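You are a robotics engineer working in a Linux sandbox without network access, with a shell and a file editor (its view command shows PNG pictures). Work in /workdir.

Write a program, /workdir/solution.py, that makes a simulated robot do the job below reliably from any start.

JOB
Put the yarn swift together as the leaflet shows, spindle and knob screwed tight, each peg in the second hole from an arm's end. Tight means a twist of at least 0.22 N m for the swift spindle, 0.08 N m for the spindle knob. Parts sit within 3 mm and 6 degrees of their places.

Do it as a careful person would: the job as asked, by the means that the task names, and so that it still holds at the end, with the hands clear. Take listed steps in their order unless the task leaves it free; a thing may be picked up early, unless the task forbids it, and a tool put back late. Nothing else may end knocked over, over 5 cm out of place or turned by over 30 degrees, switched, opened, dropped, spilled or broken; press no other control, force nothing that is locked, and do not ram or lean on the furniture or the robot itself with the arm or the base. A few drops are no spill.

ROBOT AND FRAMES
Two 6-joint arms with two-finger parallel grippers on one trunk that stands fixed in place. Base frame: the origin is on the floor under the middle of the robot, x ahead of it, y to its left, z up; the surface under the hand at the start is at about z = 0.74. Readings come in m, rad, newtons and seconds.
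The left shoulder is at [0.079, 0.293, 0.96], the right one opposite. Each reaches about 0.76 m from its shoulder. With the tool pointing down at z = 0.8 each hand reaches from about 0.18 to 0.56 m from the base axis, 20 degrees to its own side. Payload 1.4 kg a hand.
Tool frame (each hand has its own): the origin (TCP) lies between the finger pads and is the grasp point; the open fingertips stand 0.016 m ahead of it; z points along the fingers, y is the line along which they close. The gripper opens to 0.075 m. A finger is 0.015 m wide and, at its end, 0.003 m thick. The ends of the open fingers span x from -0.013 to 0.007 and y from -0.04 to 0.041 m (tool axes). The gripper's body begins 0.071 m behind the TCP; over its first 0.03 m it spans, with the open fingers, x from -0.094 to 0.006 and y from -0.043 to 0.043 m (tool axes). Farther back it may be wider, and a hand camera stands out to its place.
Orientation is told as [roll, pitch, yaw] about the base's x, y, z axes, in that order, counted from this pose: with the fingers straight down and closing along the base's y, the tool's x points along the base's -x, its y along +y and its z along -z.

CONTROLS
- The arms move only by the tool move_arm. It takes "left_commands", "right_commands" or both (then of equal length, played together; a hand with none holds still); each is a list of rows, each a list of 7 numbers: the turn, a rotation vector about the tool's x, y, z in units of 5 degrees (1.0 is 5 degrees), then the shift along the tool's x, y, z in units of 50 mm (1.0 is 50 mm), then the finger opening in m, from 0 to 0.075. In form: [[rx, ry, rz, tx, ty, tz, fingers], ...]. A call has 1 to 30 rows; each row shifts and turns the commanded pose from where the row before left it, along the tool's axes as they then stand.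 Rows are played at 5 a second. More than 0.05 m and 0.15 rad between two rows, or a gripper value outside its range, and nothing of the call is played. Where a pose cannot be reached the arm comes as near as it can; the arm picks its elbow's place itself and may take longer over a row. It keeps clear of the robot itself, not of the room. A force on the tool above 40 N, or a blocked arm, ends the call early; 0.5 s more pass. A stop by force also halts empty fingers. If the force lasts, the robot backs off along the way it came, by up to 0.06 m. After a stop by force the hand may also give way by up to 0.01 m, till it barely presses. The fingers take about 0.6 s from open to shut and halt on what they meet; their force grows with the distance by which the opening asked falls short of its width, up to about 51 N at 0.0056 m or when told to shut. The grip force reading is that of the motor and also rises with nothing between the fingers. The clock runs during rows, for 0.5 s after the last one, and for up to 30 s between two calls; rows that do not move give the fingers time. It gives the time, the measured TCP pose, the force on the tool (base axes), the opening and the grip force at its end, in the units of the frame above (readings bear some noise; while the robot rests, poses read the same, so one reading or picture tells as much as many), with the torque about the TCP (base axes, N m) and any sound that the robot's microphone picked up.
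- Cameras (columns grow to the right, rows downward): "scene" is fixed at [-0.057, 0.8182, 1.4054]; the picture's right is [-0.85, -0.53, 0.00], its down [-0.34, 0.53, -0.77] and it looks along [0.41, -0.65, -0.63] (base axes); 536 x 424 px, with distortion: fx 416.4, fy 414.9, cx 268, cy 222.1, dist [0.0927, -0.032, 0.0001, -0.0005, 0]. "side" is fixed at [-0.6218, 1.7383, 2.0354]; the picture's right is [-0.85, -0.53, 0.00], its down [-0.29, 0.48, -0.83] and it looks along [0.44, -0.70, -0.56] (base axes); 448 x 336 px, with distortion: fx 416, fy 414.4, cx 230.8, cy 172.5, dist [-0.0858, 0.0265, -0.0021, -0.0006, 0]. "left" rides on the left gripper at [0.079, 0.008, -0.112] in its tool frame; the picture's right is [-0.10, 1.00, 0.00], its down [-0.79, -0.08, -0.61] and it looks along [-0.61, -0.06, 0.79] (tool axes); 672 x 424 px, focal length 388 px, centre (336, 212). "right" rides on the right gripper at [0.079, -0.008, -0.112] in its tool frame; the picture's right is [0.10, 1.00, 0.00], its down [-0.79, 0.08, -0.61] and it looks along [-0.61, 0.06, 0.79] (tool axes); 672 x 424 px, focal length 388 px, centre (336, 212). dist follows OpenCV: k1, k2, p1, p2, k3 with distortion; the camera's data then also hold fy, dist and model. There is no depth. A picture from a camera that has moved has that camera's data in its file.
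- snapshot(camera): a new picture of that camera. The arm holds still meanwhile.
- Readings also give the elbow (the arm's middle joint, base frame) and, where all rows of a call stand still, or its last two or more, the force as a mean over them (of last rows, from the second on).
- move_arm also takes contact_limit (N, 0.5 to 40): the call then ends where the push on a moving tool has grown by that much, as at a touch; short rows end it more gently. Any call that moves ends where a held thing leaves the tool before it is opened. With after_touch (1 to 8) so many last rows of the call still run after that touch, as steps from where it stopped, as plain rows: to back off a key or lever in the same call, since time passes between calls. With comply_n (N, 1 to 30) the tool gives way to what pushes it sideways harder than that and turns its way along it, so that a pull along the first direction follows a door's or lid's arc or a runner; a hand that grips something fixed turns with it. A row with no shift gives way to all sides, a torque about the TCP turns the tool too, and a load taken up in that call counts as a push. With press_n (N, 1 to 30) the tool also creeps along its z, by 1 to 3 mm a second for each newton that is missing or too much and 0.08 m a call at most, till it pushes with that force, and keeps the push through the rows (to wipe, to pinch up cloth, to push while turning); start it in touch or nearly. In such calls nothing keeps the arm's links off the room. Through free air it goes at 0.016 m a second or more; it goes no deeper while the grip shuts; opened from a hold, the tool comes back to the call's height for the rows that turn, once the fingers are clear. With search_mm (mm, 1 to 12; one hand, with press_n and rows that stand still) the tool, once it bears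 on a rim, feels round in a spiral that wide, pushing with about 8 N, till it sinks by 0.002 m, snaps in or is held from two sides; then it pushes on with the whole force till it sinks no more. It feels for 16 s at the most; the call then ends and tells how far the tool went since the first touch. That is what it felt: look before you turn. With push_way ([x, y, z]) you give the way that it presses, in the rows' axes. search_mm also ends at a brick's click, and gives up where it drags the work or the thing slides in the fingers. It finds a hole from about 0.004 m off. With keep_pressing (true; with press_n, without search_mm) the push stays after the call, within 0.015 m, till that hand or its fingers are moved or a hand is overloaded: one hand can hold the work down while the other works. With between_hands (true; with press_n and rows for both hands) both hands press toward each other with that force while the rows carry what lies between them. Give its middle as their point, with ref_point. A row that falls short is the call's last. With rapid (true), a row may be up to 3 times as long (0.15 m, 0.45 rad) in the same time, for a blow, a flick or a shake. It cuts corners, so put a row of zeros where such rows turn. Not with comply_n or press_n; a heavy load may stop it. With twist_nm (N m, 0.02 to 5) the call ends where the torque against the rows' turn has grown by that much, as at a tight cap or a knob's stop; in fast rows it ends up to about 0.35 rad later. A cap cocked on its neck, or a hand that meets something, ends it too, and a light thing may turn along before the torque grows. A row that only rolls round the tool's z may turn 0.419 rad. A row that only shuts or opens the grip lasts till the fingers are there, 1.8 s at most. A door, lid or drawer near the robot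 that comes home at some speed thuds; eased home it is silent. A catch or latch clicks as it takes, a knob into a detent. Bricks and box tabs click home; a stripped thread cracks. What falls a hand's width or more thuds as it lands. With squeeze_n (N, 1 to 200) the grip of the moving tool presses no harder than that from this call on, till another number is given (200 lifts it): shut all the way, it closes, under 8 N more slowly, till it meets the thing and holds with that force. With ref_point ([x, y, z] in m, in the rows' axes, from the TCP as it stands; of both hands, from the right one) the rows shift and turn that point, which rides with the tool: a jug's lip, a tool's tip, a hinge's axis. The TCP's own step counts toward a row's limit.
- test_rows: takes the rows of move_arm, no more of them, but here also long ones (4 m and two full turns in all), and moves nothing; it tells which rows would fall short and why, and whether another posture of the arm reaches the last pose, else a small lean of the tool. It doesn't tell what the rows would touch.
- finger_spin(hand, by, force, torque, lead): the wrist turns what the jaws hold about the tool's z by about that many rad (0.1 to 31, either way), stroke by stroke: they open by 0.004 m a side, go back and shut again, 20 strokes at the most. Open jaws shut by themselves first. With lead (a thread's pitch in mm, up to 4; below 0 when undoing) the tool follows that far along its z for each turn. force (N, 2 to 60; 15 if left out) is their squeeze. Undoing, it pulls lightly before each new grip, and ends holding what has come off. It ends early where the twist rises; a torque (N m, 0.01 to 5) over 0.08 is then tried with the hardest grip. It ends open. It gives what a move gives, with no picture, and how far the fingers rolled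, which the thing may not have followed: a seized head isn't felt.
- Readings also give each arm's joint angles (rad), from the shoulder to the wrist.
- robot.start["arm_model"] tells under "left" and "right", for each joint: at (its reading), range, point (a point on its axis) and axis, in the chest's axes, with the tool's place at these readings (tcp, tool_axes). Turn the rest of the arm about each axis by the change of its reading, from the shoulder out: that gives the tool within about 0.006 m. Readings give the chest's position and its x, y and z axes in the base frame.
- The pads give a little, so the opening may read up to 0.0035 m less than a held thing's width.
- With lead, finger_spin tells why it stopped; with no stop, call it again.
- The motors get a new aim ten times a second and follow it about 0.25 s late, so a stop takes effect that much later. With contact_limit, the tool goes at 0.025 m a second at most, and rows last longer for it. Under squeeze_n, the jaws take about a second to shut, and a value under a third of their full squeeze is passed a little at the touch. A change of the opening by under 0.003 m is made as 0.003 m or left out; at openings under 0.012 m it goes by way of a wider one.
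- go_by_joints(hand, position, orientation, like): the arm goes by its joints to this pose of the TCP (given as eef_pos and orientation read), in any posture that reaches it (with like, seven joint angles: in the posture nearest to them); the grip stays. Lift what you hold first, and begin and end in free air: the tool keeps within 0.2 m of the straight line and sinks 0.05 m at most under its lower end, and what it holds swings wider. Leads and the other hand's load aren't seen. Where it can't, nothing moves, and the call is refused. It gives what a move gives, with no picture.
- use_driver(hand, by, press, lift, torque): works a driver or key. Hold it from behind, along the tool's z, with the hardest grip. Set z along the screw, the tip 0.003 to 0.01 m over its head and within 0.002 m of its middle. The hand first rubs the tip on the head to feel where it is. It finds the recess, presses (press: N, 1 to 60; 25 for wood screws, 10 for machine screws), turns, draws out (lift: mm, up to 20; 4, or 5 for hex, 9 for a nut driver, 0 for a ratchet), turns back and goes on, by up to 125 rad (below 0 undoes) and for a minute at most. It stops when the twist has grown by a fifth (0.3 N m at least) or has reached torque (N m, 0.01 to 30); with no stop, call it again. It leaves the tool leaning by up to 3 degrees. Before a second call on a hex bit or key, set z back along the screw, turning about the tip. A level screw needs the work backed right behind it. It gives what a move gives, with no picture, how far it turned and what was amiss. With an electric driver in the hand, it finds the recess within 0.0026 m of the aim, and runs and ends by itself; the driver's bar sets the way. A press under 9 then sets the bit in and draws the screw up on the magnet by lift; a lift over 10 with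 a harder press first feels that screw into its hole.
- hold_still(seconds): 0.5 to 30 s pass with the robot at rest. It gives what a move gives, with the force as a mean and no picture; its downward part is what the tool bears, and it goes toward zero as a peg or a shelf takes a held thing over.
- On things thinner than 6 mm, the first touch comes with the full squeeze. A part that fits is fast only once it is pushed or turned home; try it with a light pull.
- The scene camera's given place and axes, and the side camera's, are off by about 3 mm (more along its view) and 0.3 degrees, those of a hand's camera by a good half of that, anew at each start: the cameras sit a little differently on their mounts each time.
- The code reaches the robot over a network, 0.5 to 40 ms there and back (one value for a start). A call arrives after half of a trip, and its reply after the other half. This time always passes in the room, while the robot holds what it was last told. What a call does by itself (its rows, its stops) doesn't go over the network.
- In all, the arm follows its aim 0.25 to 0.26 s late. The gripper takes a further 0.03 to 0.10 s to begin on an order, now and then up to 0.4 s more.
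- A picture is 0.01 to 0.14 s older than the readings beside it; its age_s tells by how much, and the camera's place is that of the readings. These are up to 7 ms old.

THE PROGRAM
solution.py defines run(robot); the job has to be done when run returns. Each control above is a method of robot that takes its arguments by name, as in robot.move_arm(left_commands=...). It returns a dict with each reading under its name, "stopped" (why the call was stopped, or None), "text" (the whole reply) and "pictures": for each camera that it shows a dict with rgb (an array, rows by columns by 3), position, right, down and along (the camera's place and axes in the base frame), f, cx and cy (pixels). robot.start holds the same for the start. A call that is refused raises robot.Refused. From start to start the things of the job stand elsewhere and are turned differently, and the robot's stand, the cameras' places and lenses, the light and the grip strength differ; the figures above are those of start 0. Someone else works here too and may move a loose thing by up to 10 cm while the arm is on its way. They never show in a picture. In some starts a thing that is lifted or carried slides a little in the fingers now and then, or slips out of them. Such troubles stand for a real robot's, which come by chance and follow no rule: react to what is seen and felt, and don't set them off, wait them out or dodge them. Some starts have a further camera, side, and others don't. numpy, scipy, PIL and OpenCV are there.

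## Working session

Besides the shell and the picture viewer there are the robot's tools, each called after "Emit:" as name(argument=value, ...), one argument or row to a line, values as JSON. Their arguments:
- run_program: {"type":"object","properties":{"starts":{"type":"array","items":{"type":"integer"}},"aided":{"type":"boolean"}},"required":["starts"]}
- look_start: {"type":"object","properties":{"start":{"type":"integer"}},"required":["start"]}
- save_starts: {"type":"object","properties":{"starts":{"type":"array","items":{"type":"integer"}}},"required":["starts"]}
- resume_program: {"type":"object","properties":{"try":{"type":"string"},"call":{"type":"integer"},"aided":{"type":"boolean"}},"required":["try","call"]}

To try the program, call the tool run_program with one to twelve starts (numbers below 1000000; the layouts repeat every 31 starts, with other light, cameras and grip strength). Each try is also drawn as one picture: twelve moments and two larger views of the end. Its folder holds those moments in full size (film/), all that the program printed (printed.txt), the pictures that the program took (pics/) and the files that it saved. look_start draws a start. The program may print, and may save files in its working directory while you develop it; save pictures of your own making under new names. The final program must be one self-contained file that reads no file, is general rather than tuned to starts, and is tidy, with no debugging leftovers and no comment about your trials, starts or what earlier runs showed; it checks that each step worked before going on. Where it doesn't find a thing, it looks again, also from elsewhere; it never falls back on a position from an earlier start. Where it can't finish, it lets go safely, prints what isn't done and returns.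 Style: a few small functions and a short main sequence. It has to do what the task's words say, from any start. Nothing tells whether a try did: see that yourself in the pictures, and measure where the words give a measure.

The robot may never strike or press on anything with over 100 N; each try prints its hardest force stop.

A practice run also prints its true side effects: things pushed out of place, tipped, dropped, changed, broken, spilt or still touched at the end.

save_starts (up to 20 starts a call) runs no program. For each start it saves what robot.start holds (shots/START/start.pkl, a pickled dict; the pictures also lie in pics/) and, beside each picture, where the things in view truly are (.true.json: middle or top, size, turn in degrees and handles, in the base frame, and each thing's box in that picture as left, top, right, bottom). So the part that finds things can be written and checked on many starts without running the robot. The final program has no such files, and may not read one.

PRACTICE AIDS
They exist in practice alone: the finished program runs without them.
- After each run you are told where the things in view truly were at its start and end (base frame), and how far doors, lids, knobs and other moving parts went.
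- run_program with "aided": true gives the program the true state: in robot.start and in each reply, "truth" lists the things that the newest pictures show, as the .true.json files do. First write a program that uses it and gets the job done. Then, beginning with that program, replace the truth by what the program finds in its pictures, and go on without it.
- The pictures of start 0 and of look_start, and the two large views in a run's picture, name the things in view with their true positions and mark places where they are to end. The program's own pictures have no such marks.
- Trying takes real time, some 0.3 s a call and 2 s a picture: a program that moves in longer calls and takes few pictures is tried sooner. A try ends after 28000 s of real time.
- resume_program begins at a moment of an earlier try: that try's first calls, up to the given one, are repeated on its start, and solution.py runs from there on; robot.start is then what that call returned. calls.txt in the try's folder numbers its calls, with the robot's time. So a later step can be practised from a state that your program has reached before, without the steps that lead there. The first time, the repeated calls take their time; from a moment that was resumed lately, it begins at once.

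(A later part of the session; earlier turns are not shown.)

```bash
cd /workdir && cat src/j_fit.py src/k_main.py
```

```text
# ---------------------------------------------------------------- fitting parts

class Joint(NamedTuple):
    """Where a part goes on its base."""
    base: Thing
    seat: np.ndarray
    entry: float  # how far above its seat the part begins to engage
    mouth: float = 0.0  # where on the part's axis that happens
    male: bool = False
    rest: float = 0.0  # how far above its seat it stays until it is screwed down


def height(thing, joint):
    return (inv(joint.base.T @ joint.seat) @ thing.T)[2, 3]


def sits(thing, joint):
    x, y, z = (inv(joint.seat) @ thing.local)[:3, 3]
    return thing.carrier is joint.base and np.hypot(x, y) < 0.01 and z < joint.rest + (0.006 if thing.name == "peg" else 0.003)


class Fit:
    """The held part over its seat. Places are in mm from where it begins to engage, leans in degrees, pushes in N."""

    def __init__(self, bench, hand, joint):
        self.bench, self.hand, self.thing, self.joint = bench, hand, hand.held, joint
        goal = best_variant(bench, hand, raised(joint.base.T @ joint.seat, joint.rest), joint.entry + 0.02)
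        self.seat = inv(joint.base.T) @ raised(goal, -joint.rest)
        tool = goal @ inv(self.thing.local)
        ahead = unit(np.cross(tool[:3, 1], Z))
        ahead *= -1 if is_bar(self.thing) and ahead @ (tool - goal)[:3, 3] < -0.01 else 1
        self.axes = np.column_stack([ahead, np.cross(Z, ahead), Z])
        self.pitch, self.level, self.tip = np.arctan2(-tool[2, 0], -tool[2, 2]), None, None

    def part(self, place, lean=(0, 0), yaw=0):
        T = moved(self.joint.base.T @ self.seat, self.axes @ place / 1000 + Z * self.joint.entry)
        return moved(T, turn=self.axes @ np.radians([-lean[1], lean[0], yaw]), about=apply(T, Z * self.joint.mouth))

    def tool(self, *where):
        return self.part(*where) @ inv(self.thing.local)

    @property
    def place(self):
        return (apply(self.thing.T, Z * self.joint.mouth) - apply(self.part((0, 0, 0)), Z * self.joint.mouth)) @ self.axes * 1000

    def play(self, *steps):
        """Each step is a place, then a lean, a push and a yaw if there are any."""
        def command(place, lean=(0, 0), push=(0, 0, 0), yaw=0):
            return self.hand.pushing(self.tool(place, lean, yaw), self.axes @ push, apply(self.part(place), Z * self.joint.mouth))
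        self.hand.play([command(*step) for step in steps])

    @property
    def sunk(self):
        """How far the part is above the level at which it was felt to rest, by the arm's readings alone."""
        now, then = (apply(self.hand.arm.true(read), self.tip)[2] for read in (self.hand.arm.read, self.level))
        return (now - then) * 1000

    def shake(self, size):
        """The base may have moved. The arms rock when a peg presses on them."""
        self.bench.shake(self.joint.base, size)
        if self.thing.name == "peg":
            self.bench.belief.loosen(self.joint.base, ROCK * size)

    def look(self, shaken=0.0):
        self.shake(shaken)
        must_see(self.bench, self.hand, self.joint.base)

    def back_off(self, *where):
        self.hand.go(raised(self.hand.T, 0.01 - self.place[2] / 1000), self.tool(*where), stride=0.012)

    def peck(self, u, v, gain):
        """Lift the part well clear and set it down lightly. Coming down the same way each time, it errs alike, which is learnt."""
        hand, yaw = self.hand, 3 * is_bar(self.thing)
        self.play(*[[(u, v, h), (0, 0), (0, 0, 0), yaw * max(h - 6, 0) / 10] for h in (16, 16, 10, 6, 3, 0, -2)],
                  [(u, v, -1), (0, 0), (0, 0, -2)])
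        error = gap(hand.T, self.tool((u, v, self.place[2])))
        P('>> peck', self.thing.name, np.round([u, v], 1), self.place.round(1), np.degrees(error[3:] @ self.axes).round(1))  #D
        hand.lag = np.clip(hand.lag + gain * error * [1, 1, 0, 0.5, 0.5, 1], -MOST_LAG, MOST_LAG)

    def rests(self):
        """Take in that the part rests on its base's face."""
        T = raised(self.thing.T, -self.place[2] / 1000)
        self.bench.belief.observe(self.thing, self.joint.base, T, np.diag([0, 0, 0.0003 ** -2, 0, 0, 0]))

    def feel(self):
        """Touch down beside the hole till the base yields no more. This corrects the range, which the camera judges poorly."""
        thing, hand = self.thing, self.hand
        for _ in range(4):
            self.peck(0, 6, 0.8)
            self.look(1)
            error = self.place[2]
            P('>> feel', self.place.round(1))  #D
            self.level, self.tip = hand.arm.read, apply(thing.local, Z * self.joint.mouth)
            sight = unit(thing.local[:3, 3] - hand.camera.local[:3, 3])
            self.bench.belief.loosen(thing, [np.r_[sight * min(abs(error), 2 if thing.name == "peg" else 6) / 1000, 0, 0, 0]])
            self.shake(abs(error) / 4)
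            self.rests()
            if error > -2.5:
                return
        raise Trouble(f"the {thing.name} finds nothing to rest on")

    def push_home(self):
        """Press the part down in growing steps, rocking it a little, for as long as it sinks. True if it is well in."""
        depth, stuck = (self.joint.rest - self.joint.entry) * 1000, False
        for step in (4, 8, 16, 16, 16):
            (u, v, top), sunk = self.place, self.sunk
            end = max(top - step, depth)
            heights = np.linspace(top + 2 * stuck, end, int(abs(top - end) / 4) + 2 + 2 * stuck)
            self.play(*[[(u, v, h), (np.cos(2 * k), np.sin(2 * k)), (0, 0, -0.7 * (k > 0 or not stuck))] for k, h in enumerate(heights)],
                      [(u, v, end), (0, 0), (0, 0, -3)], [(u, v, end)])
            self.shake(1)
            self.bench.look(self.hand)
            P('>> home', self.place.round(1), round(depth, 1), round(self.sunk, 1))  #D
            if max(self.place[2], self.sunk) < min(depth + 3, depth / 2):
                return True
            stuck = self.sunk > sunk - 1.2
            if stuck and self.sunk > -2.5:
                break
        return max(self.place[2], self.sunk) < -7 and self.thing.name != "upper arm"


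def cross_lap(bench, hand, joint):
    """Lay the held foot into the other's notch: tilted, so that first one pair of walls and then the other find each other."""
    fit = Fit(bench, hand, joint)
    travel(bench, hand, fit.tool((4, -26, 17), (7, 0)))
    for attempt in range(4):
        fit.look(2 * (attempt > 0))
        hand.trim()
        hand.go(fit.tool((4, -12, 8), (7, 0)))
        fit.look()
        hand.trim()
        fit.play([(4, -12, 3), (7, 0)], [(4, -12, -2.5), (7, 0)], [(2, -12, -2.5), (7, 0)], [(0, -12, -2.5), (7, 0), (-1, 0, 0)],
                 [(0, -12, -5), (4, 3), (-1, 0, -0.5)], [(0, -12, -8), (1, 6), (-1, 0, -1)], [(0, -11, -11), (0, 10), (-0.5, 0, -1)],
                 [(0, -10, -12), (0, 11), (0, 0, -1)])
        P('>> lap1', fit.place.round(1))  #D
        if fit.place[2] < -5:
            fit.play([(0, -5, -13), (0, 11), (0, 0.7, -1)], [(0, 0, -14), (0, 11), (0, 1.4, -1)], [(0, 0, -14.5), (0, 11), (0, 2, -1)],
                     [(0, 0, -16), (0, 7), (0, 2, -1.5)], [(0, 0, -17), (0, 3), (0, 2, -2)], [(0, 0, -19), (0, 0), (0, 1.5, -3)],
                     [(0, 0, -21), (0, 0), (0, 0, -5)], [(0, 0, -21), (0, 0), (0, 0, -1)])
            bench.shake(joint.base, 5)
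            if fit.place[2] < -15:
                bench.belief.pin(fit.thing, joint.base, fit.seat, [0.0007, 0.0007, 1, 1, 1, 0.01])
            bench.look(hand)
            P('>> lap2', fit.place.round(1))  #D
            if height(fit.thing, joint) < 0.003:
                return
        fit.back_off((4, -26, 17), (7, 0))
    raise Trouble("the feet do not go into each other")


def plug(bench, hand, joint):
    """Put the held part's tenon into its hole, or its hole on the pin. Each try goes where the hole is then likeliest to be."""
    fit = Fit(bench, hand, joint)
    spots = np.dstack(np.meshgrid(*[np.arange(-24, 25) / 4] * 2, indexing="ij"))
    chance = (1 + (((spots - [GRIPS[fit.thing.name].aim, 0]) / [1.7 + 3 * max(fit.pitch, 0), 1.3]) ** 2).sum(2)) ** -3
    for _ in range(5):
        travel(bench, hand, fit.tool((0, -25 * (not joint.male), 16)))
        fit.look(1)
        hand.trim()
        hand.go(fit.tool((0, 0, 12)), fit.tool((0, 0, 7)))
        fit.look()
        hand.trim()
        fit.feel()
        for _ in range(10):
            fit.peck(*spots[np.unravel_index(cv2.GaussianBlur(chance, (0, 0), 3).argmax(), chance.shape)], 0.5)
            fit.look(0.5)
            P('>>   then', fit.place.round(1), round(fit.sunk, 1))  #D
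            if abs(fit.sunk) < 0.8:
                fit.rests()
            chance *= 1 - 0.85 * np.exp(-((spots - fit.place[:2]) ** 2).sum(2) ** 2)
            if min(fit.sunk, fit.place[2] + 1.5) < -0.8 and norm(fit.place[:2]) < 6 and fit.push_home():
                return
        fit.back_off((0, 0, 16))
    if fit.thing.name != "peg":
        empty(bench, hand)
    raise Trouble(f"the {fit.thing.name} does not go in")


# ---------------------------------------------------------------- screwing

LEAD = 0.00125 / (2 * np.pi)


class Screwing:
    """A hand that turns a part clockwise on its thread. Angles count from where a stroke begins."""

    def __init__(self, bench, hand, thing, joint, hold):
        self.bench, self.hand, self.thing, self.joint, self.width = bench, hand, thing, joint, GRIPS[thing.name].width
        runs = clockwise_runs(cost(hand, variants(thing, thing.T) @ hold, obstacles(bench, thing), self.width + 0.016))
        self.start, self.span = TURNS[runs.argmax()], TURNS[max(runs.max() - 1, 0)]
        self.hold = pose(R=rot(Z * self.start)) @ hold

    @property
    def angle(self):
        return wrap(heading((self.thing.T @ self.hold)[:3, 1]) - heading(self.hand.T[:3, 1]) - 2) + 2

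    def path(self, end, press):
        poses = [self.thing.T @ pose(R=rot(-Z * angle)) @ self.hold
                 for angle in np.linspace(self.angle, end, int(abs(end - self.angle) / 0.39) + 2)]
        return [self.hand.pushing(T, -Z * press, self.thing.p) for T in poses]

    def turn(self, end, press):
        """Turn on to that angle while pressing down. Gives the twist that is left at the end."""
        hand, thing, start = self.hand, self.thing, self.angle
        hand.lag = np.zeros(6)
        hand.play(self.path(end, press)[not hand.grip:], grip=0.0 if hand.grip else None, rapid=True)
        if abs(hand.opening - self.width) > 0.004:
            raise Trouble(f"the fingers have lost the {thing.name}")
        thing.local = raised(thing.local, -np.clip(LEAD * (self.angle - start), 0, max(height(thing, self.joint), 0)))
        return hand.reply[hand.name + "_ft_torque"][2]

    def release(self):
        self.hand.play(self.path(self.angle + 0.02, 0)[1:])
        self.bench.belief.loosen(self.thing.chain[-1], SLIDE * [1, 1, 1, 1, 1, 3])
        self.bench.belief.loosen(self.thing, [0.0001, 0.0001, 0.0002, 0.002, 0.002, 0])

    def back(self):
        """Let go, turn back to where the strokes begin, and look."""
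        self.release()
        self.hand.play(self.path(0, 0)[1:], grip=self.width + 0.014, rapid=True)
        must_see(self.bench, self.hand, self.thing)
        NOTE(self.bench, 'turned', self.thing, self.joint.base.T @ self.joint.seat)  #D

    def tighten(self, torque):
        """Long strokes bring the part near its seat. Then it is felt for; pressing keeps the feet from turning along.

        Late in a stroke the fingers may bind, so the twist counts only soon after a fresh grip.
        """
        resisted, aim, tight = 0, self.angle, False
        for _ in range(200):
            if tight or aim + (0.04 if resisted else 0.14) > self.span + 0.02:
                self.back()
                resisted, aim = min(resisted, 3), 0
            step = 0.04 if resisted else np.clip((height(self.thing, self.joint) - 0.0013) / LEAD, 0.14, max(self.span - aim, 0.14))
            aim += step
            twist = self.turn(aim, min(4 + 4 * resisted, 14) if self.joint.male else 3)
            P('>> twist', round(aim, 2), round(self.angle, 2), twist, '%.1f' % (height(self.thing, self.joint) * 1000), self.hand.force, self.hand.arm.read[2, 3])  #D
            tight = resisted and twist > torque * (1 if resisted < 8 else 0.75)
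            if tight and aim < 0.6:
                return
            resisted = resisted + 1 if twist > 0.12 else max(min(resisted, 3) - 1, 0)
        raise Trouble(f"the {self.thing.name} does not get tight")


def screw(bench, thing, joint, torque):
    """Screw a part that sits on its thread till it resists with that torque."""
    locate(bench, thing)
    ways = [Way(0, pitch, 0, GRIPS[thing.name].width) for pitch in (0, 0.15)]
    options = [(Screwing(bench, hand, thing, joint, inv(thing.T) @ grasp(thing, way)), way) for way in ways for hand in bench.hands]
    screwing, way = max(options, key=lambda option: option[0].span - option[1].pitch)
    hand = screwing.hand
    P('>> screw', hand.name, way.pitch, screwing.span)  #D
    reach_for(bench, hand, thing, way._replace(yaw=screwing.start))
    screwing.tighten(torque)
    screwing.release()
    hand.fingers(way.opening)
    withdraw(bench, hand)
    NOTE(bench, 'tight', thing, joint.base.T @ joint.seat)  #D
    if abs(height(thing, joint)) > 0.003:
        raise Trouble(f"the {thing.name} is tight, but not on its seat")
    bench.belief.put(thing, joint.seat, RATTLE * [1, 1, 1, 1, 1, 0], joint.base)


def seat(bench, hand, joint):
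    """The held part is on its base: it rides on that from now on."""
    thing, hand.held = hand.held, None
    local, above = inv(joint.base.T) @ thing.T, max(height(thing, joint) - joint.rest, 0)
    T = min(variants(thing, joint.seat), key=lambda T: norm(gap(T, local)[3:])) if is_bar(thing) else joint.seat
    spins = thing.name == "lower arm"
    spread = [0.0003, 0.0003, 0.0015 + above / 2, 0.01, 0.01, 0.03 if spins else 0.005 * is_bar(thing)]
    bench.belief.put(thing, moved(T, Z * (joint.rest + above / 3), Z * gap(T, local)[5] * spins), spread, joint.base)


def mount(bench, thing, joint, fit=plug):
    """Fetch a part, fit it, and see that it sits."""
    locate(bench, joint.base)
    bench.site = bench.parts["lower foot"].T
    hand = fetch(bench, thing, joint.base.T @ raised(joint.seat, joint.rest), joint.entry + 0.02)
    fit(bench, hand, joint)
    seat(bench, hand, joint)
    if thing.name == "knob":
        screwing = Screwing(bench, hand, thing, joint, inv(thing.T) @ hand.T)
        screwing.turn(screwing.span, 3)
        screwing.release()
    hand.fingers(hand.opening + 0.014)
    bench.shake(joint.base, 2)
    if not withdraw(bench, hand).get(thing) or not sits(thing, joint):
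        verify(bench, thing)
    NOTE(bench, 'left', thing, joint.base.T @ joint.seat)  #D
    if not sits(thing, joint):
        raise Trouble(f"the {thing.name} does not sit as it should")


# ---------------------------------------------------------------- the arms and their pegs

def turn_arms(bench, angle, within):
    """Swing the mounted arms round by that angle, guiding one of them between the half-open fingers."""
    lower, spindle = bench.parts["lower arm"], bench.parts["spindle"]
    goal = heading(lower.local[:3, 0]) + angle
    for _ in range(5):
        angle = wrap(goal - heading(lower.local[:3, 0]))
        if abs(angle) < within:
            return
        turns = np.linspace(0, angle, int(abs(angle) / 0.1) + 2)
        fixed, best = obstacles(bench, *[thing for thing in bench.things if lower in thing.chain]), (-np.inf,)
        for arm in (lower, bench.parts["upper arm"]):
            for value, hand, way in pickups(bench.hands, arm, obstacles(bench, arm)):
                if abs(way.offset) > 0.06 and not way.lean:
                    poses = np.array([moved(grasp(arm, way), turn=Z * turn, about=spindle.p) for turn in turns])
                    count = np.argmin(np.r_[cost(hand, poses, fixed, way.opening) < 3, False])
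                    best = max(best, (12 * count / len(turns) - value, count, arm, hand, way), key=lambda option: option[0])
        if np.isinf(best[0]) or best[1] < 2:
            break
        _, count, arm, hand, way = best
        P('>> turn', round(angle, 2), round(turns[count - 1], 2), arm.name, hand.name, np.round(way, 2))  #D
        reach_for(bench, hand, arm, way)
        hand.fingers(way.width + 0.003)
        start, local = grasp(arm, way), lower.local
        arc = [moved(start, turn=Z * turn, about=spindle.p) for turn in turns[1:count]]
        hand.go(*arc)
        hand.settle(arc[-1], 0.002)
        lower.local = moved(local, turn=Z * gap(start, hand.T)[5])
        bench.shake(lower, 2)
        hand.fingers(way.opening)
        withdraw(bench, hand)
        NOTE(bench, 'turned', lower, bench.parts['upper foot'].T)  #D
    raise Trouble("the arms can't be turned")


def set_peg(bench, holes, number):
    """Put the next peg in. If the free holes are hard to reach, first turn the arms."""
    lower = bench.parts["lower arm"]
    free = [hole for hole in holes if not any(sits(peg, hole) for peg in bench.pegs)]
    if len(holes) - len(free) >= number:
        return
    pegs = [hand.held for hand in bench.hands if hand.held]
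    pegs = pegs or [peg for peg in bench.pegs if not any(sits(peg, hole) for hole in holes)]
    for thing in [lower, *pegs]:
        locate(bench, thing)
    plans, local = [], lower.local
    options = {peg: pickups(bench.hands, peg, obstacles(bench, peg)) for peg in pegs}
    for angle, extra in ((0, 0), (np.pi, 2.5), (np.pi / 2, 3.5), (-np.pi / 2, 3.5), (0.8, 4), (-0.8, 4)):
        lower.local = moved(local, turn=Z * angle)
        for peg in pegs if not plans or min(plans)[0] > extra + 2 else ():
            relief = obstacles(bench, peg)
            for hole in free:
                if peg.carrier in bench.hands:
                    total = delivery(peg.carrier, peg, inv(peg.local), hole.base.T @ hole.seat, 0.03, relief).min() + 99 * bool(angle)
                else:
                    total = plan_move(options[peg], peg, hole.base.T @ hole.seat, 0.03, relief)[0]
                plans.append((min(total, 99) + extra, len(plans), angle, peg, hole))
    lower.local = local
    _, _, angle, peg, hole = min(plans)
    P('>> peg', round(min(plans)[0], 1), angle)  #D
    turn_arms(bench, angle, 0.12)
    mount(bench, peg, hole)


def square_up(bench):
    """Bring the arms over the feet, as the leaflet shows them, and look at the whole swift."""
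    lower = bench.parts["lower arm"]
    for _ in range(3):
        seen = look_at(bench, lower.p)
        angle = wrap(heading(bench.parts["upper foot"].T[:3, 0]) - heading(lower.T[:3, 0]), np.pi)
        P('>> square', round(angle, 3), {t.name: s for t, s in seen.items()})  #D
        if abs(angle) < 0.07:
            return
        turn_arms(bench, angle, 0.05)
    raise Trouble("the arms are not over the feet")


# ---------------------------------------------------------------- the job

def recover(bench):
    """After a trouble: lift the hands off whatever they touch, and look for what was missed or dropped."""
    for hand in bench.hands:
        if hand.held and hand.opening < 0.003:
            bench.forget(hand.held)
            hand.held = None
        if hand.p[2] < TABLE + 0.18:
            hand.lag = np.zeros(6)
            with contextlib.suppress(Trouble):
                if not hand.held:
                    hand.fingers(hand.opening + 0.014)
                lift(hand, 0.04)
    missed, bench.missed = bench.missed, None
    if missed:
        verify(bench, missed)


def persist(bench, step, *details):
    """Do a step, and after a trouble do it again."""
    for attempt in range(7):
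        try:
            if attempt:
                recover(bench)
            return step(bench, *details)
        except (Trouble, bench.robot.Refused) as trouble:
            print(f"{trouble}; trying again")
            P('TROUBLE', step.__name__, trouble); checkpoint(bench, 'trouble_%d' % bench.robot.n)  #D
    raise Trouble("it failed too often")


def steps(bench):
    """The leaflet's steps: what each one is for, how it is done, and with what."""
    _, _, lower_arm, upper_arm, lower_foot, upper_foot, knob, ring, spindle = bench.parts.values()
    crosswise = rot(Z * np.pi / 2)
    in_foot = Joint(upper_foot, pose(Z * 0.0375), 0.0195, -0.045, male=True, rest=0.0075)
    on_top = Joint(spindle, pose(Z * 0.0452), 0.0113, -0.0115, rest=0.0072)
    holes = [Joint(arm, pose([x, 0, 0.043]), 0.014, -0.049, male=True) for arm in (lower_arm, upper_arm) for x in (-0.14, 0.14)]
    return [("laying the lower foot", lay_foot),
            ("crossing the feet", mount, upper_foot, Joint(lower_foot, pose(R=crosswise), 0.021), cross_lap),
            ("setting the spindle in", mount, spindle, in_foot),
            ("tightening the spindle", screw, spindle, in_foot, 0.42),
            ("putting the ring on", mount, ring, Joint(spindle, pose(Z * 0.0117), 0.0383, -0.005)),
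            ("putting the lower arm on", mount, lower_arm, Joint(spindle, pose(Z * 0.0247, crosswise), 0.0283, -0.008)),
            ("putting the upper arm on", mount, upper_arm, Joint(lower_arm, pose(R=crosswise), 0.0203)),
            ("putting the knob on", mount, knob, on_top),
            ("tightening the knob", screw, knob, on_top, 0.22),
            *[(f"setting peg {number}", set_peg, holes, number) for number in range(1, 5)],
            ("squaring the arms up", square_up)]


def stow(bench):
    for hand in bench.hands:
        empty(bench, hand)
    for hand in bench.hands:
        park(bench, hand)


def run(robot):
    robot = Rob(robot)  #D
    bench, to_do = Bench(robot), [("finding the parts",)]
    try:
        persist(bench, survey)
        versus(bench); checkpoint(bench, 'survey')  #D
        to_do = steps(bench)
        while to_do:
            persist(bench, *to_do[0][1:])
            checkpoint(bench, 'step%d' % (15 - len(to_do)))  #D
            del to_do[0]
        print("The yarn swift is together.")
    except Trouble:
        print("Not done: " + ", ".join(step[0] for step in to_do))
    try:
        persist(bench, stow)
    except Trouble:
        print("The hands could not be put away.")
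```

```bash
cd /workdir && cat src/f_hand.py src/g_bench.py
```

```text
# ---------------------------------------------------------------- hands

OPEN = 0.075
ARM_ERRORS = [0.03] * 5 + [0.07] + [0.03] * 4 + [0.006] * 3 + [0.012] * 2 + [0.005] * 3
WOBBLE = np.array([0.0006] * 3 + [0.0026] * 3)
MOST_LAG = np.array([0.01] * 3 + [0.04] * 3)


class Arm(Thing):
    """The tool's pose by its reading, with the joints' offsets and sag and the errors of the base and the tool."""

    def __init__(self, sign):
        super().__init__("arm", local=np.zeros(len(ARM_ERRORS)))
        self.sign, self.read, self.cache = sign, None, None

    def true(self, read, errors=None):
        e = self.local if errors is None else errors
        q = inverse(self.sign, read)
        if np.isnan(q).any():
            return read
        T, joints = forward(self.sign, q)
        out = np.array([np.cos(q[0]), -self.sign * np.sin(q[0]), 0])
        load = np.r_[(joints[:3] - T[:3, 3]) @ out, (joints[3] - T[:3, 3]) @ np.cross(Z, out)]
        T = forward(self.sign, q + e[:6] + np.r_[0, e[6:10] * load, 0])[0] @ pose(e[15:])
        return moved(T, e[10:13], np.r_[e[13:15], 0], shoulder(self.sign))

    def note(self, read):
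        self.read, self.cache = read, {}

    @property
    def T(self):
        if "T" not in self.cache:
            self.cache["T"] = self.true(self.read)
        return self.cache["T"]

    def nudge(self, step):
        self.local = self.local + step
        self.cache.pop("T", None)

    def own_slope(self):
        if "slope" not in self.cache:
            steps = self.local + 1e-5 * np.eye(len(self.local))
            self.cache["slope"] = np.column_stack([gap(self.T, self.true(self.read, e)) / 1e-5 for e in steps])
        return self.cache["slope"]


def line(A, B, stride, turn=0.14):
    """The poses of the rows that lead straight from A to B."""
    d = gap(A, B)
    count = int(np.ceil(max(norm(d[:3]) / stride, norm(d[3:]) / min(turn, 9 * stride), 1e-3)))
    return [between(A, B, (i + 1) / count) for i in range(count)]


class Trouble(Exception):
    """A step did not go as planned."""


class Hand(Thing):
    """A gripper with its camera. It is told true poses, and works out the readings that go with them."""

    def __init__(self, robot, side, belief):
        self.robot, self.belief, self.sign = robot, belief, 1 if side == "left" else -1
        self.arm = belief.enter(Arm(self.sign), ARM_ERRORS)
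        super().__init__(side, carrier=self.arm)
        belief.enter(self, WOBBLE)
        self.grip, self.held, self.aligned, self.mishaps = OPEN, None, False, []
        self.note(robot.start)
        self.command, self.lag = self.arm.read, np.zeros(6)
        mount = inv(self.arm.read) @ stated_pose(robot.start["pictures"][side])
        self.camera = belief.enter(Thing("camera", local=mount, carrier=self), [0.002] * 3 + [0.003] * 3)

    def note(self, reply):
        R = Rotation.from_euler("xyz", reply[self.name + "_orientation"]).as_matrix() @ DOWN
        read = pose(reply[self.name + "_eef_pos"], R)
        if self.arm.read is not None:
            keep = np.exp(-norm(gap(self.arm.read, read) * [8, 8, 8, 2, 2, 2]) - 0.02)
            self.local = between(np.eye(4), self.local, keep)
            self.belief.loosen(self, WOBBLE * np.sqrt(1 - keep ** 2), keep)
            self.belief.loosen(self.arm, np.multiply(ARM_ERRORS, 0.02 * np.sqrt(1 - keep)))
        self.arm.note(read)
        self.reply, self.force = reply, np.array(reply[self.name + "_contact_force"])
        self.opening = reply[self.name + "_opening"]
        self.shape = gripper(round(self.opening * 500) * 2)

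    def picture(self):
        return View(self.robot.snapshot(camera=self.name)["pictures"][self.name], self.camera)

    def reading(self, T):
        """The reading at which the tool truly is at T."""
        read = T
        for _ in range(4):
            d = gap(self.arm.true(read) @ self.local, T)
            read = moved(read, d[:3], d[3:])
        return read

    def pushing(self, T, force, point):
        """The command under which the tool, held at T, pushes with that force at that point."""
        return sprung(self.sign, self.reading(T), np.r_[force, np.cross(point - T[:3, 3], force)])

    def joints(self, poses):
        """The joint readings, roughly, for true poses of the tool."""
        return inverse(self.sign, poses) - self.arm.local[:6]

    def play(self, path, grip=None, **options):
        """Set the fingers if a grip is given; then go through these readings, one a row, commanding ahead by the lag."""
        aims = [self.command]
        if grip is not None:
            self.grip, aims = grip, aims * 2
        for T in path:
            aims += line(aims[-1], moved(T, self.lag[:3], self.lag[3:]), 0.049, 0.44 if "rapid" in options else 0.14)
        for first in range(0, len(aims) - 1, 30):
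            part = aims[first:first + 31]
            steps = [inv(A) @ B for A, B in zip(part, part[1:])]
            rows = [[*map(float, np.r_[np.degrees(rotvec(d)) / 5, d[:3, 3] / 0.05]), self.grip] for d in steps]
            self.note(self.robot.move_arm(**{self.name + "_commands": rows}, **options))
            self.command = part[-1]
            stopped = self.reply["stopped"]
            if stopped or "out of reach" in self.reply["text"] or norm(gap(self.command, self.arm.read)[:3]) > 0.06:
                self.rest()
                raise Trouble(f"the {self.name} arm was stopped: {stopped or 'it fell short'}")
            if self.held and self.opening < 0.003:
                raise Trouble(f"the {self.held.name} has slipped out")

    def rest(self):
        """Take the load off the arm: its command becomes the pose that it has."""
        here = {"position": "_eef_pos", "orientation": "_orientation", "like": "_joint angles"}
        self.command, self.lag = self.arm.read, np.zeros(6)
        self.note(self.robot.go_by_joints(hand=self.name, **{key: self.reply[self.name + v] for key, v in here.items()}))

    def trim(self):
        """Make up, from now on, for what friction and load keep the tool behind its command in free air."""
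        self.lag = np.clip(gap(self.arm.read, self.command), -MOST_LAG, MOST_LAG)

    def go(self, *poses, stride=0.02):
        path = [self.arm.read]
        for T in poses:
            path += line(path[-1], self.reading(T), stride)
        self.play(path[1:])

    def settle(self, T, within, tries=3):
        """Go to T in free air, and correct till it is that near."""
        for _ in range(tries):
            d = gap(self.T, T)
            if max(norm(d[:2]), abs(d[2]) / 2, norm(d[3:]) / 12) < within:
                break
            self.trim()
            self.go(T)

    def fingers(self, opening):
        self.grip = float(np.clip(opening, 0, OPEN))
        self.play([self.arm.read])


# ---------------------------------------------------------------- the bench: what is on it, and keeping track of that

class Kind(NamedTuple):
    """A kind of thing, and the patch of colour by which it is found."""
    shape: Shape
    colour: int
    patch: tuple  # its length and width
    rests: tuple  # the poses in which the thing may be, with the patch's middle over the origin


def flat(height):
    return pose(Z * (TABLE + height))


def on_side(height, shift=0.0):
    return pose((shift, 0, TABLE + height), rot(Y * np.pi / 2))


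KINDS = {"leaflet": Kind(LEAFLET, WHITE, (0.02, 0.42), [pose((-0.01, 0, TABLE))]),
         "block": Kind(BLOCK, WOOD, (0.19, 0.11), [flat(0.015)]),
         "lower arm": Kind(ANY_ARM, WOOD, (0.4, 0.032), [flat(0.008)]),
         "upper arm": Kind(ANY_ARM, WOOD, (0.4, 0.032), [flat(0.008)]),
         "lower foot": Kind(ANY_FOOT, WOOD, (0.28, 0.044), [flat(0.012)]),
         "upper foot": Kind(ANY_FOOT, WOOD, (0.28, 0.044), [flat(0.012)]),
         "knob": Kind(KNOB, RED, (0.028, 0.028), [flat(0.0115)]),
         "ring": Kind(RING, WHITE, (0.024, 0.024), [flat(0.005)]),
         "spindle": Kind(SPINDLE, BROWN, (0.03, 0.03), [flat(0.055), on_side(0.017, 0.009)]),
         "peg": Kind(PEG, BROWN, (0.09, 0.012), [on_side(0.0078)])}
TURNS_TO_TRY = {"peg": (0, np.pi), "block": (0, np.pi), "lower foot": (0, np.pi / 2)}
PEG_HOLES = [pose((x, y, 0.05)) for x in (0.015, 0.07) for y in (-0.028, 0.028)]

# How things tend to move on their carriers: on the table, in the fingers, on their seats, and the arms on the ring.
SLIDE = np.array([0.001, 0.001, 0.0001, 0.001, 0.001, 0.01])
SLIP = np.array([0.001, 0.0001, 0.001, 0.004, 0.02, 0.002])
RATTLE = np.array([0.0002, 0.0002, 0.0005, 0.004, 0.004, 0.002])
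SPIN = np.array([0.0001, 0.0001, 0.0002, 0.006, 0.006, 0.02])
ROCK = np.array([0, 0, 0, 0.02, 0.02, 0])


def play(thing):
    if thing.carrier is None:
        return SLIDE * [1, 1, 1, 1, 1, 4 if lies(thing) else 1]
    return SLIP if isinstance(thing.carrier, Hand) else SPIN if thing.name == "lower arm" else RATTLE


def is_bar(thing):
    return thing.shape.radius > 0.12


def lies(thing):
    return abs(thing.T[2, 2]) < 0.6


def patches(plan, size):
    """The likeliest few places and yaws of a patch of that size, in a plan that is 1 on its colour and -1 on the table."""
    yaws = np.arange(-18, 18) * np.pi / 36 if size[0] != size[1] else [0]
    span = np.arange(-(n := int(max(size) / 2 / STEP) + 9), n + 1) * STEP
    x, y = np.meshgrid(span, span, indexing="ij")
    scores = []
    for c, s in zip(np.cos(yaws), np.sin(yaws)):
        beyond = np.maximum(np.abs(c * x + s * y) - size[0] / 2, np.abs(c * y - s * x) - size[1] / 2)
        inside, around = (cv2.filter2D(plan, -1, part / part.sum(), borderType=cv2.BORDER_CONSTANT)
                          for part in (beyond < 0, np.abs(beyond - 0.018) < 0.007))
        scores.append((inside > 0.35) * (inside - around))
    best, which = np.max(scores, 0), np.argmax(scores, 0)
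    for _ in range(3):
        cell = np.unravel_index(best.argmax(), best.shape)
        if best[cell] > 0.6:
            yield pose((*PLAN[cell], 0), rot(Z * yaws[which[cell]]))
        best[np.linalg.norm(PLAN - PLAN[cell], axis=2) < 0.02 + max(size) / 4] = 0


def levelled(T, rest):
    """The pose nearest to T in which a thing rests like that."""
    axis = 2 if abs(rest[2, 2]) < 0.6 else 0
    return pose((*T[:2, 3], rest[2, 3]), rot(Z * heading(T[:3, axis])) @ rest[:3, :3])


class Bench:
    """The hands, the things on the table, and what the cameras have told about them."""

    def __init__(self, robot):
        self.robot, self.belief, self.view = robot, Belief(), None
        self.hands = [Hand(robot, side, self.belief) for side in ("left", "right")]
        self.parts = {name: self.belief.enter(Thing(name, kind.shape), SLIDE) for name, kind in KINDS.items() if name != "peg"}
        self.pegs = [self.belief.enter(Thing("peg", PEG, hole, self.parts["block"]), 3 * RATTLE) for hole in PEG_HOLES]
        self.stand, self.lost = Thing("stand", STAND), list(self.parts.values())
        self.table, self.site, self.missed = np.zeros(PLAN.shape[:2], np.uint8), None, None
        for hand in self.hands:
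            view = View(robot.start["pictures"][hand.name], hand.camera)
            self.sight(view, Thing("fingers", finger_outline(hand.sign), carrier=hand), [])

    @property
    def things(self):
        """All things whose place is known."""
        return [thing for thing in [*self.parts.values(), *self.pegs] if thing.chain[-1] not in self.lost]

    def around(self, thing):
        return [other for other in self.things + self.hands + [self.stand] if other is not thing]

    def forget(self, thing):
        self.belief.hand_over(thing, None)
        self.lost += [thing] * (thing not in self.lost)

    def shake(self, thing, size):
        """The thing, or whatever it stands on, may have moved."""
        for link in thing.chain:
            if link.name in KINDS:
                self.belief.loosen(link, play(link) * size)

    def sight(self, view, thing, others):
        """Fit the thing to the picture. True if it is seen, False if it is not where it should be, None if hidden."""
        found = view.fit(thing, others, 2 * self.belief.doubt(thing, view.camera) + LEEWAY)
        if found is None:
            return None
        if found.quality < 0.8:
            known = self.belief.P.copy()
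            self.shake(thing, 3)
            again = view.fit(thing, others, 2 * self.belief.doubt(thing, view.camera) + LEEWAY)
            found, self.belief.P = again if again and again.quality > found.quality + 0.1 else found, known
        for size in (0.5, 1, 2, 4, 0) if found.quality > 0.55 + min(12 * norm(found.T[:3, 3] - thing.p), 0.25) else ():
            if self.belief.surprise(thing, view.camera, found.T, found.information) < 12:
                self.belief.observe(thing, view.camera, found.T, found.information)
                return True
            self.belief.loosen(view.camera.carrier, WOBBLE * min(size, 1))
            self.shake(thing, size)
        return False

    def align(self, view):
        """While an arm's error is still large, lay the edges of all things together on its picture."""
        middle = Thing("middle", local=pose(apply(view.camera.T, 0.35 * Z)))
        for _ in range(2):
            doubt, edges = self.belief.doubt(middle, view.camera), []
            for thing in self.things:
                edges.append(view.edges(thing, self.around(thing)))
                edges[-1][0][:, :3] = apply(thing.T, edges[-1][0][:, :3]) - middle.p
            if np.trace(doubt[:3, :3]) > 0.012 ** 2 and sum(len(rows) for rows, _, _ in edges) > 80:
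                step = view.search(middle, [np.concatenate(part) for part in zip(*edges)], doubt)
                self.belief.observe(middle, view.camera, moved(middle.T, step[:3], step[3:]), 4 * np.linalg.inv(doubt))

    def follow(self, view, arm):
        """The mounted arms spin freely: try this one at every turn."""
        lower = self.parts["lower arm"]
        start, best = lower.local, (0.75, None)
        for turn in np.arange(-7, 8) * (0.11 if self.parts["upper arm"].carrier is lower else 0.21):
            lower.local = moved(start, turn=Z * turn)
            found = view.fit(arm, self.around(arm), 2 * self.belief.doubt(arm, view.camera) + LEEWAY + np.diag([0] * 5 + [0.003]))
            if found and found.count > 60 and found.quality > best[0]:
                best = (found.quality, moved(lower.local, turn=Z * gap(arm.T, found.T)[5]))
        lower.local = start if best[1] is None else best[1]
        self.belief.loosen(lower, SPIN)

    def look(self, hand):
        """Take a picture with this hand, and fit all known things to it."""
        self.view = view = hand.picture()
        lower, seen = self.parts["lower arm"], {}
        if hand.held:
            self.belief.loosen(hand.held, SLIP * 0.3)
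        if lower.carrier is self.parts["spindle"]:
            self.belief.loosen(lower, SPIN * 0.5)
        if not hand.aligned:
            self.align(view)
        shown = {thing: len(view.edges(thing, [hand])[0]) for thing in self.things if thing.name != "leaflet"}
        for again in (False, True):
            for thing in sorted(shown, key=shown.get, reverse=True):
                if shown[thing] and seen.get(thing, False) is False:
                    if again and shown[thing] > 100 and is_bar(thing) and self.parts["spindle"] in thing.chain:
                        self.follow(view, thing)
                    seen[thing] = self.sight(view, thing, self.around(thing))
        hand.aligned |= sum(map(bool, seen.values())) > 1
        return seen

    def candidates(self, view, colours, thing):
        """Poses at which the picture has the thing's colour and no known thing accounts for it; each with its rest."""
        kind = KINDS[thing.name]
        image = colours[..., kind.colour] - colours[..., BLUE]
        for other in self.things:
            for _, corners in other.shape.hulls if KINDS[other.name].colour == kind.colour else ():
                cv2.fillConvexPoly(image, cv2.convexHull(view.project(apply(other.T, corners)).clip(-999, 1999).astype(np.int32)), 0)
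        if thing.name == "peg" and not lies(thing):
            yield thing.T, pose(Z * thing.p[2])
        for rest in kind.rests:
            turns = TURNS_TO_TRY.get(thing.name, [0] if rest[2, 2] > 0.6 else np.arange(12) * np.pi / 6)
            for place, turn in itertools.product(patches(view.from_above(image, rest[2, 3]), kind.patch), turns):
                yield place @ pose(R=rot(Z * turn)) @ rest, rest

    def find(self, view, thing):
        """Search the whole picture for a lost thing. The pegs tell which way round their block is."""
        colours, last, best = view.colours(), thing.local, (0.7, None)
        self.table |= view.from_above(colours[..., BLUE], TABLE) > 0.9
        riders = [other for other in [*self.parts.values(), *self.pegs] if thing in other.chain[1:]]
        for thing.local, rest in self.candidates(view, colours, thing):
            spread = np.array([0.007, 0.007, 0.001] + ([0.15] * 3 if lies(thing) else [0.005, 0.005, 0.04]))
            level = np.diag([0, 0, 1, 1, 1, 0])
            doubt = level @ self.belief.doubt(Thing("place", local=thing.T), view.camera) @ level + np.diag(spread ** 2)
            found = view.fit(thing, self.around(thing) + riders, doubt)
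            if found and found.count > 20 and found.quality > 0.7 and eigh(found.information[:2, :2])[0][0] > 0.005 ** -2:
                score = found.quality
                if riders and thing.name == "block":
                    pegs = [apply(found.T @ peg.local, Z * z) for peg in riders for z in (-0.02, 0, 0.02)]
                    score += sample(colours[..., BROWN], view.project(np.array(pegs))).mean()
                elif riders:
                    score += abs(found.T[:3, 0] @ last[:3, 0]) / 2
                best = max(best, (score, found, rest, spread), key=lambda entry: entry[0])
        thing.local = last
        if best[1]:
            _, found, rest, spread = best
            self.belief.put(thing, levelled(found.T, rest), spread * [10, 10, 0.3, 1, 1, 5])
            self.belief.observe(thing, view.camera, found.T, found.information)
            self.lost.remove(thing)

    def search(self):
        """Search the last picture for whatever is lost."""
        for thing in list(self.lost):
            self.find(self.view, thing)

    def on_table(self, poses, points):
        """For each pose, whether all these points are over what was seen of the table's top."""
        top = cv2.morphologyEx(np.pad(self.table, 30), cv2.MORPH_CLOSE, np.ones((45, 45), np.uint8))[30:-30, 30:-30]
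        cells = np.round((spread_out(poses, points)[..., :2] - PLAN[0, 0]) / STEP).astype(int).clip(0, np.array(top.shape) - 1)
        return top[cells[..., 0], cells[..., 1]].all(1)
```

```bash
cd /workdir && cat dev/fakes.sh dev/build.sh; wc dev/fake.py; ls runs | tail -30; nproc; free -g
```

```text
#!/bin/bash
cd /workdir; printf '%s\n' "$@" | OMP_NUM_THREADS=1 OPENBLAS_NUM_THREADS=1 xargs -P2 -I{} sh -c 'python3 dev/fake.py {} > /tmp/fake{}.out 2>&1'
for s in "$@"; do tail -4 /tmp/fake$s.out; grep "${PAT:-PLAN\|TROUB\|site\|UNRE}" /tmp/fake_start$s/log.txt; done
#!/bin/bash
# usage: dev/build.sh files... : dev build of solution.py
cd /workdir; cat src/[a-y]_*.py dev/dv.py dev/hooks.py "$@" > solution.py; python3 -m py_compile solution.py
  51  224 3413 dev/fake.py
020_start8
021_start1
021_start10
021_start2
021_start3
021_start7
023_start0
023_start1
023_start10
023_start12
023_start14
023_start15
023_start17
023_start2
023_start4
023_start6
023_start7
023_start9
024_start0
024_start1
024_start10
024_start112
024_start12
024_start14
024_start16
024_start17
024_start2
024_start4
024_start7
024_start9
2
               total        used        free      shared  buff/cache   available
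Mem:               3           0           3           0           0           3
Swap:              0           0           0
```

```bash
cd /workdir && cat dev/ed.py dev/fake.py && grep -n "PEG\b\|^SPINDLE\|^KNOB\|^RING" -A1 src/b_shapes.py | head -30
```

```text
def sub(f,a,b,n=1):
    f=f if '/' in f else [g for g in __import__('glob').glob('/workdir/src/%s_*.py'%f)][0]
    s=open(f).read(); assert s.count(a)>=1,(f,a); open(f,'w').write(s.replace(a,b) if n==0 else s.replace(a,b,n))
def between(f,a,b,new):
    f=f if '/' in f else [g for g in __import__('glob').glob('/workdir/src/%s_*.py'%f)][0]
    s=open(f).read(); i=s.index(a); j=s.index(b,i) if b else len(s); open(f,'w').write(s[:i]+new+s[j:])
# a kinematic stand-in: perfect motion, no pictures; for catching errors in the planning code
import sys,os,pickle,numpy as np,importlib.util,time
s=int(sys.argv[1]); d='/tmp/fake_start%d'%s; os.makedirs(d,exist_ok=True); os.chdir(d)
ns={'__name__':'sol'}; import types; m=types.ModuleType('sol'); sys.modules['sol']=m; exec(open('/workdir/solution.py').read(),m.__dict__)
globals().update({k:v for k,v in m.__dict__.items() if not k.startswith('__')})
class Fake:
    Refused=RuntimeError
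    def __init__(f):
        f.start=pickle.load(open('/workdir/shots/%d/start.pkl'%(s%31),'rb')); f.T={k:Tof(f.start,k) for k in('left','right')}; f.o={k:.075 for k in f.T}; f.t=0; f.B=None
    def reply(f):
        r=dict(stopped=None,text='',time_s=f.t)
        for k,T in f.T.items():
            r.update({k+'_eef_pos':T[:3,3].round(4).tolist(),k+'_orientation':Rotation.from_matrix(T[:3,:3]@DOWN.T).as_euler('xyz').tolist(),k+'_contact_force':[0,0,0],k+'_ft_torque':[0,0,0],k+'_opening':f.o[k],k+'_gripper_force':0,k+'_joint angles':[0]*7})
        return r
    def move_arm(f,left_commands=None,right_commands=None,**kw):
        for k,rows in(('left',left_commands),('right',right_commands)):
            for r in rows or []:
                assert norm(r[3:6])<=1.0001 and norm(np.radians(np.array(r[:3])*5))<=.1501 or kw.get('rapid') or norm(r[:2])+norm(r[3:6])<1e-9,r
                f.T[k]=f.T[k]@pose(np.array(r[3:6])*.05,rot(np.radians(np.array(r[:3])*5)))
                q=inverse(1 if k=='left' else -1,f.T[k])
                if slack(q)<0: P('UNREACHABLE',q)
                if r[6]>0: f.o[k]=r[6]
                elif f.o[k]>0 and not f.hand(k).held: f.o[k]=next((fr.frame.f_locals['width'] for fr in __import__('inspect').stack(0) if 'width' in fr.frame.f_locals),.032)
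        f.t+=.5+.2*len(left_commands or right_commands); return f.reply()
    def hand(f,k): return f.B.hands[k=='right']
    def go_by_joints(f,**kw): f.t+=.9; return f.reply()
    def finger_spin(f,**kw): f.t+=20; return f.reply()
F=Fake(); LAY=pickle.load(open('/workdir/dev/layouts.pkl','rb'))[s%31]
rng=np.random.default_rng(s); MOVES=s//31
def look(B,hand,*a,**k): F.B=B; return {t:True for t in B.things}
def survey(B):
    F.B=B; B.table[:]=(PLAN[...,0]>.2)&(PLAN[...,1]<.62)&(PLAN[...,1]>-.33)
    for n,T in LAY:
        if n!='peg': B.parts[n].local=T
    B.lost.clear()
_take=m.take
def take(B,hand,thing,way):
    global MOVES
    if MOVES and thing.name!='peg' and rng.random()<.25:
        rel=obstacles(B,thing)
        for _ in range(200):
            a=rng.uniform(0,6.3); T=moved(thing.T,np.r_[np.cos(a),np.sin(a),0]*rng.uniform(.05,.1),Z*rng.uniform(-.3,.3))
            if (lies(thing) or thing.name!='spindle') and rel.crowding(T[None],thing.shape.skin)[0]<1 and B.on_table(T[None],thing.shape.skin)[0] and min(norm(T[:2,3]-shoulder(k)[:2]) for k in (1,-1))<.6:
                thing.local=T; MOVES-=1; raise Trouble('moved '+thing.name)
    _take(B,hand,thing,way)
def peck(fit,u,v,gain): fit.play([(u,v,16)],[(u,v,0 if v==6 else -3.5)]); F.t+=1.2+6*(v!=6)
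def tighten(S,torque):
    S.turn(S.span,4); S.back(); S.turn(1,4); S.thing.local=S.joint.seat; F.t+=100
m.take=take; m.survey=survey; m.Fit.peck=peck; m.Screwing.tighten=tighten; m.Hand.pushing=lambda h,T,f,p:h.reading(T)
m.Bench.look=look; m.Bench.sight=lambda *a:True
t=time.time(); m.run(F); print(s,'robot %.0f s, cpu %.0f s'%(F.t,time.time()-t))
115:RING = Shape().lathe([(0.01485, -0.005), (0.01535, 0.005)]).hole(0, 0, 0.005, 0.004, 1)
116:KNOB = Shape().lathe([(0.011, -0.0115), (0.0155, -0.0063), (0.0155, 0.007), (0.012, 0.0118)], 0.001)
117:KNOB.hole(0, 0, -0.0115, 0.004, -1)
118:SPINDLE = Shape().lathe([(0.003, -0.045), (0.0039, -0.044), (0.0039, -0.025), (0.017, -0.025), (0.017, 0.0012),
119-                         (0.0143, 0.0067), (0.0039, 0.0067), (0.0039, 0.0436), (0.0027, 0.045)], 0.0012)
120:PEG = Shape().lathe([(0.003, -0.049), (0.00375, -0.048), (0.00375, -0.035), (0.0078, -0.035), (0.0078, -0.0313),
121-                     (0.006, -0.023), (0.006, 0.025), (0.0078, 0.033), (0.0078, 0.0475), (0.006, 0.049)])
```

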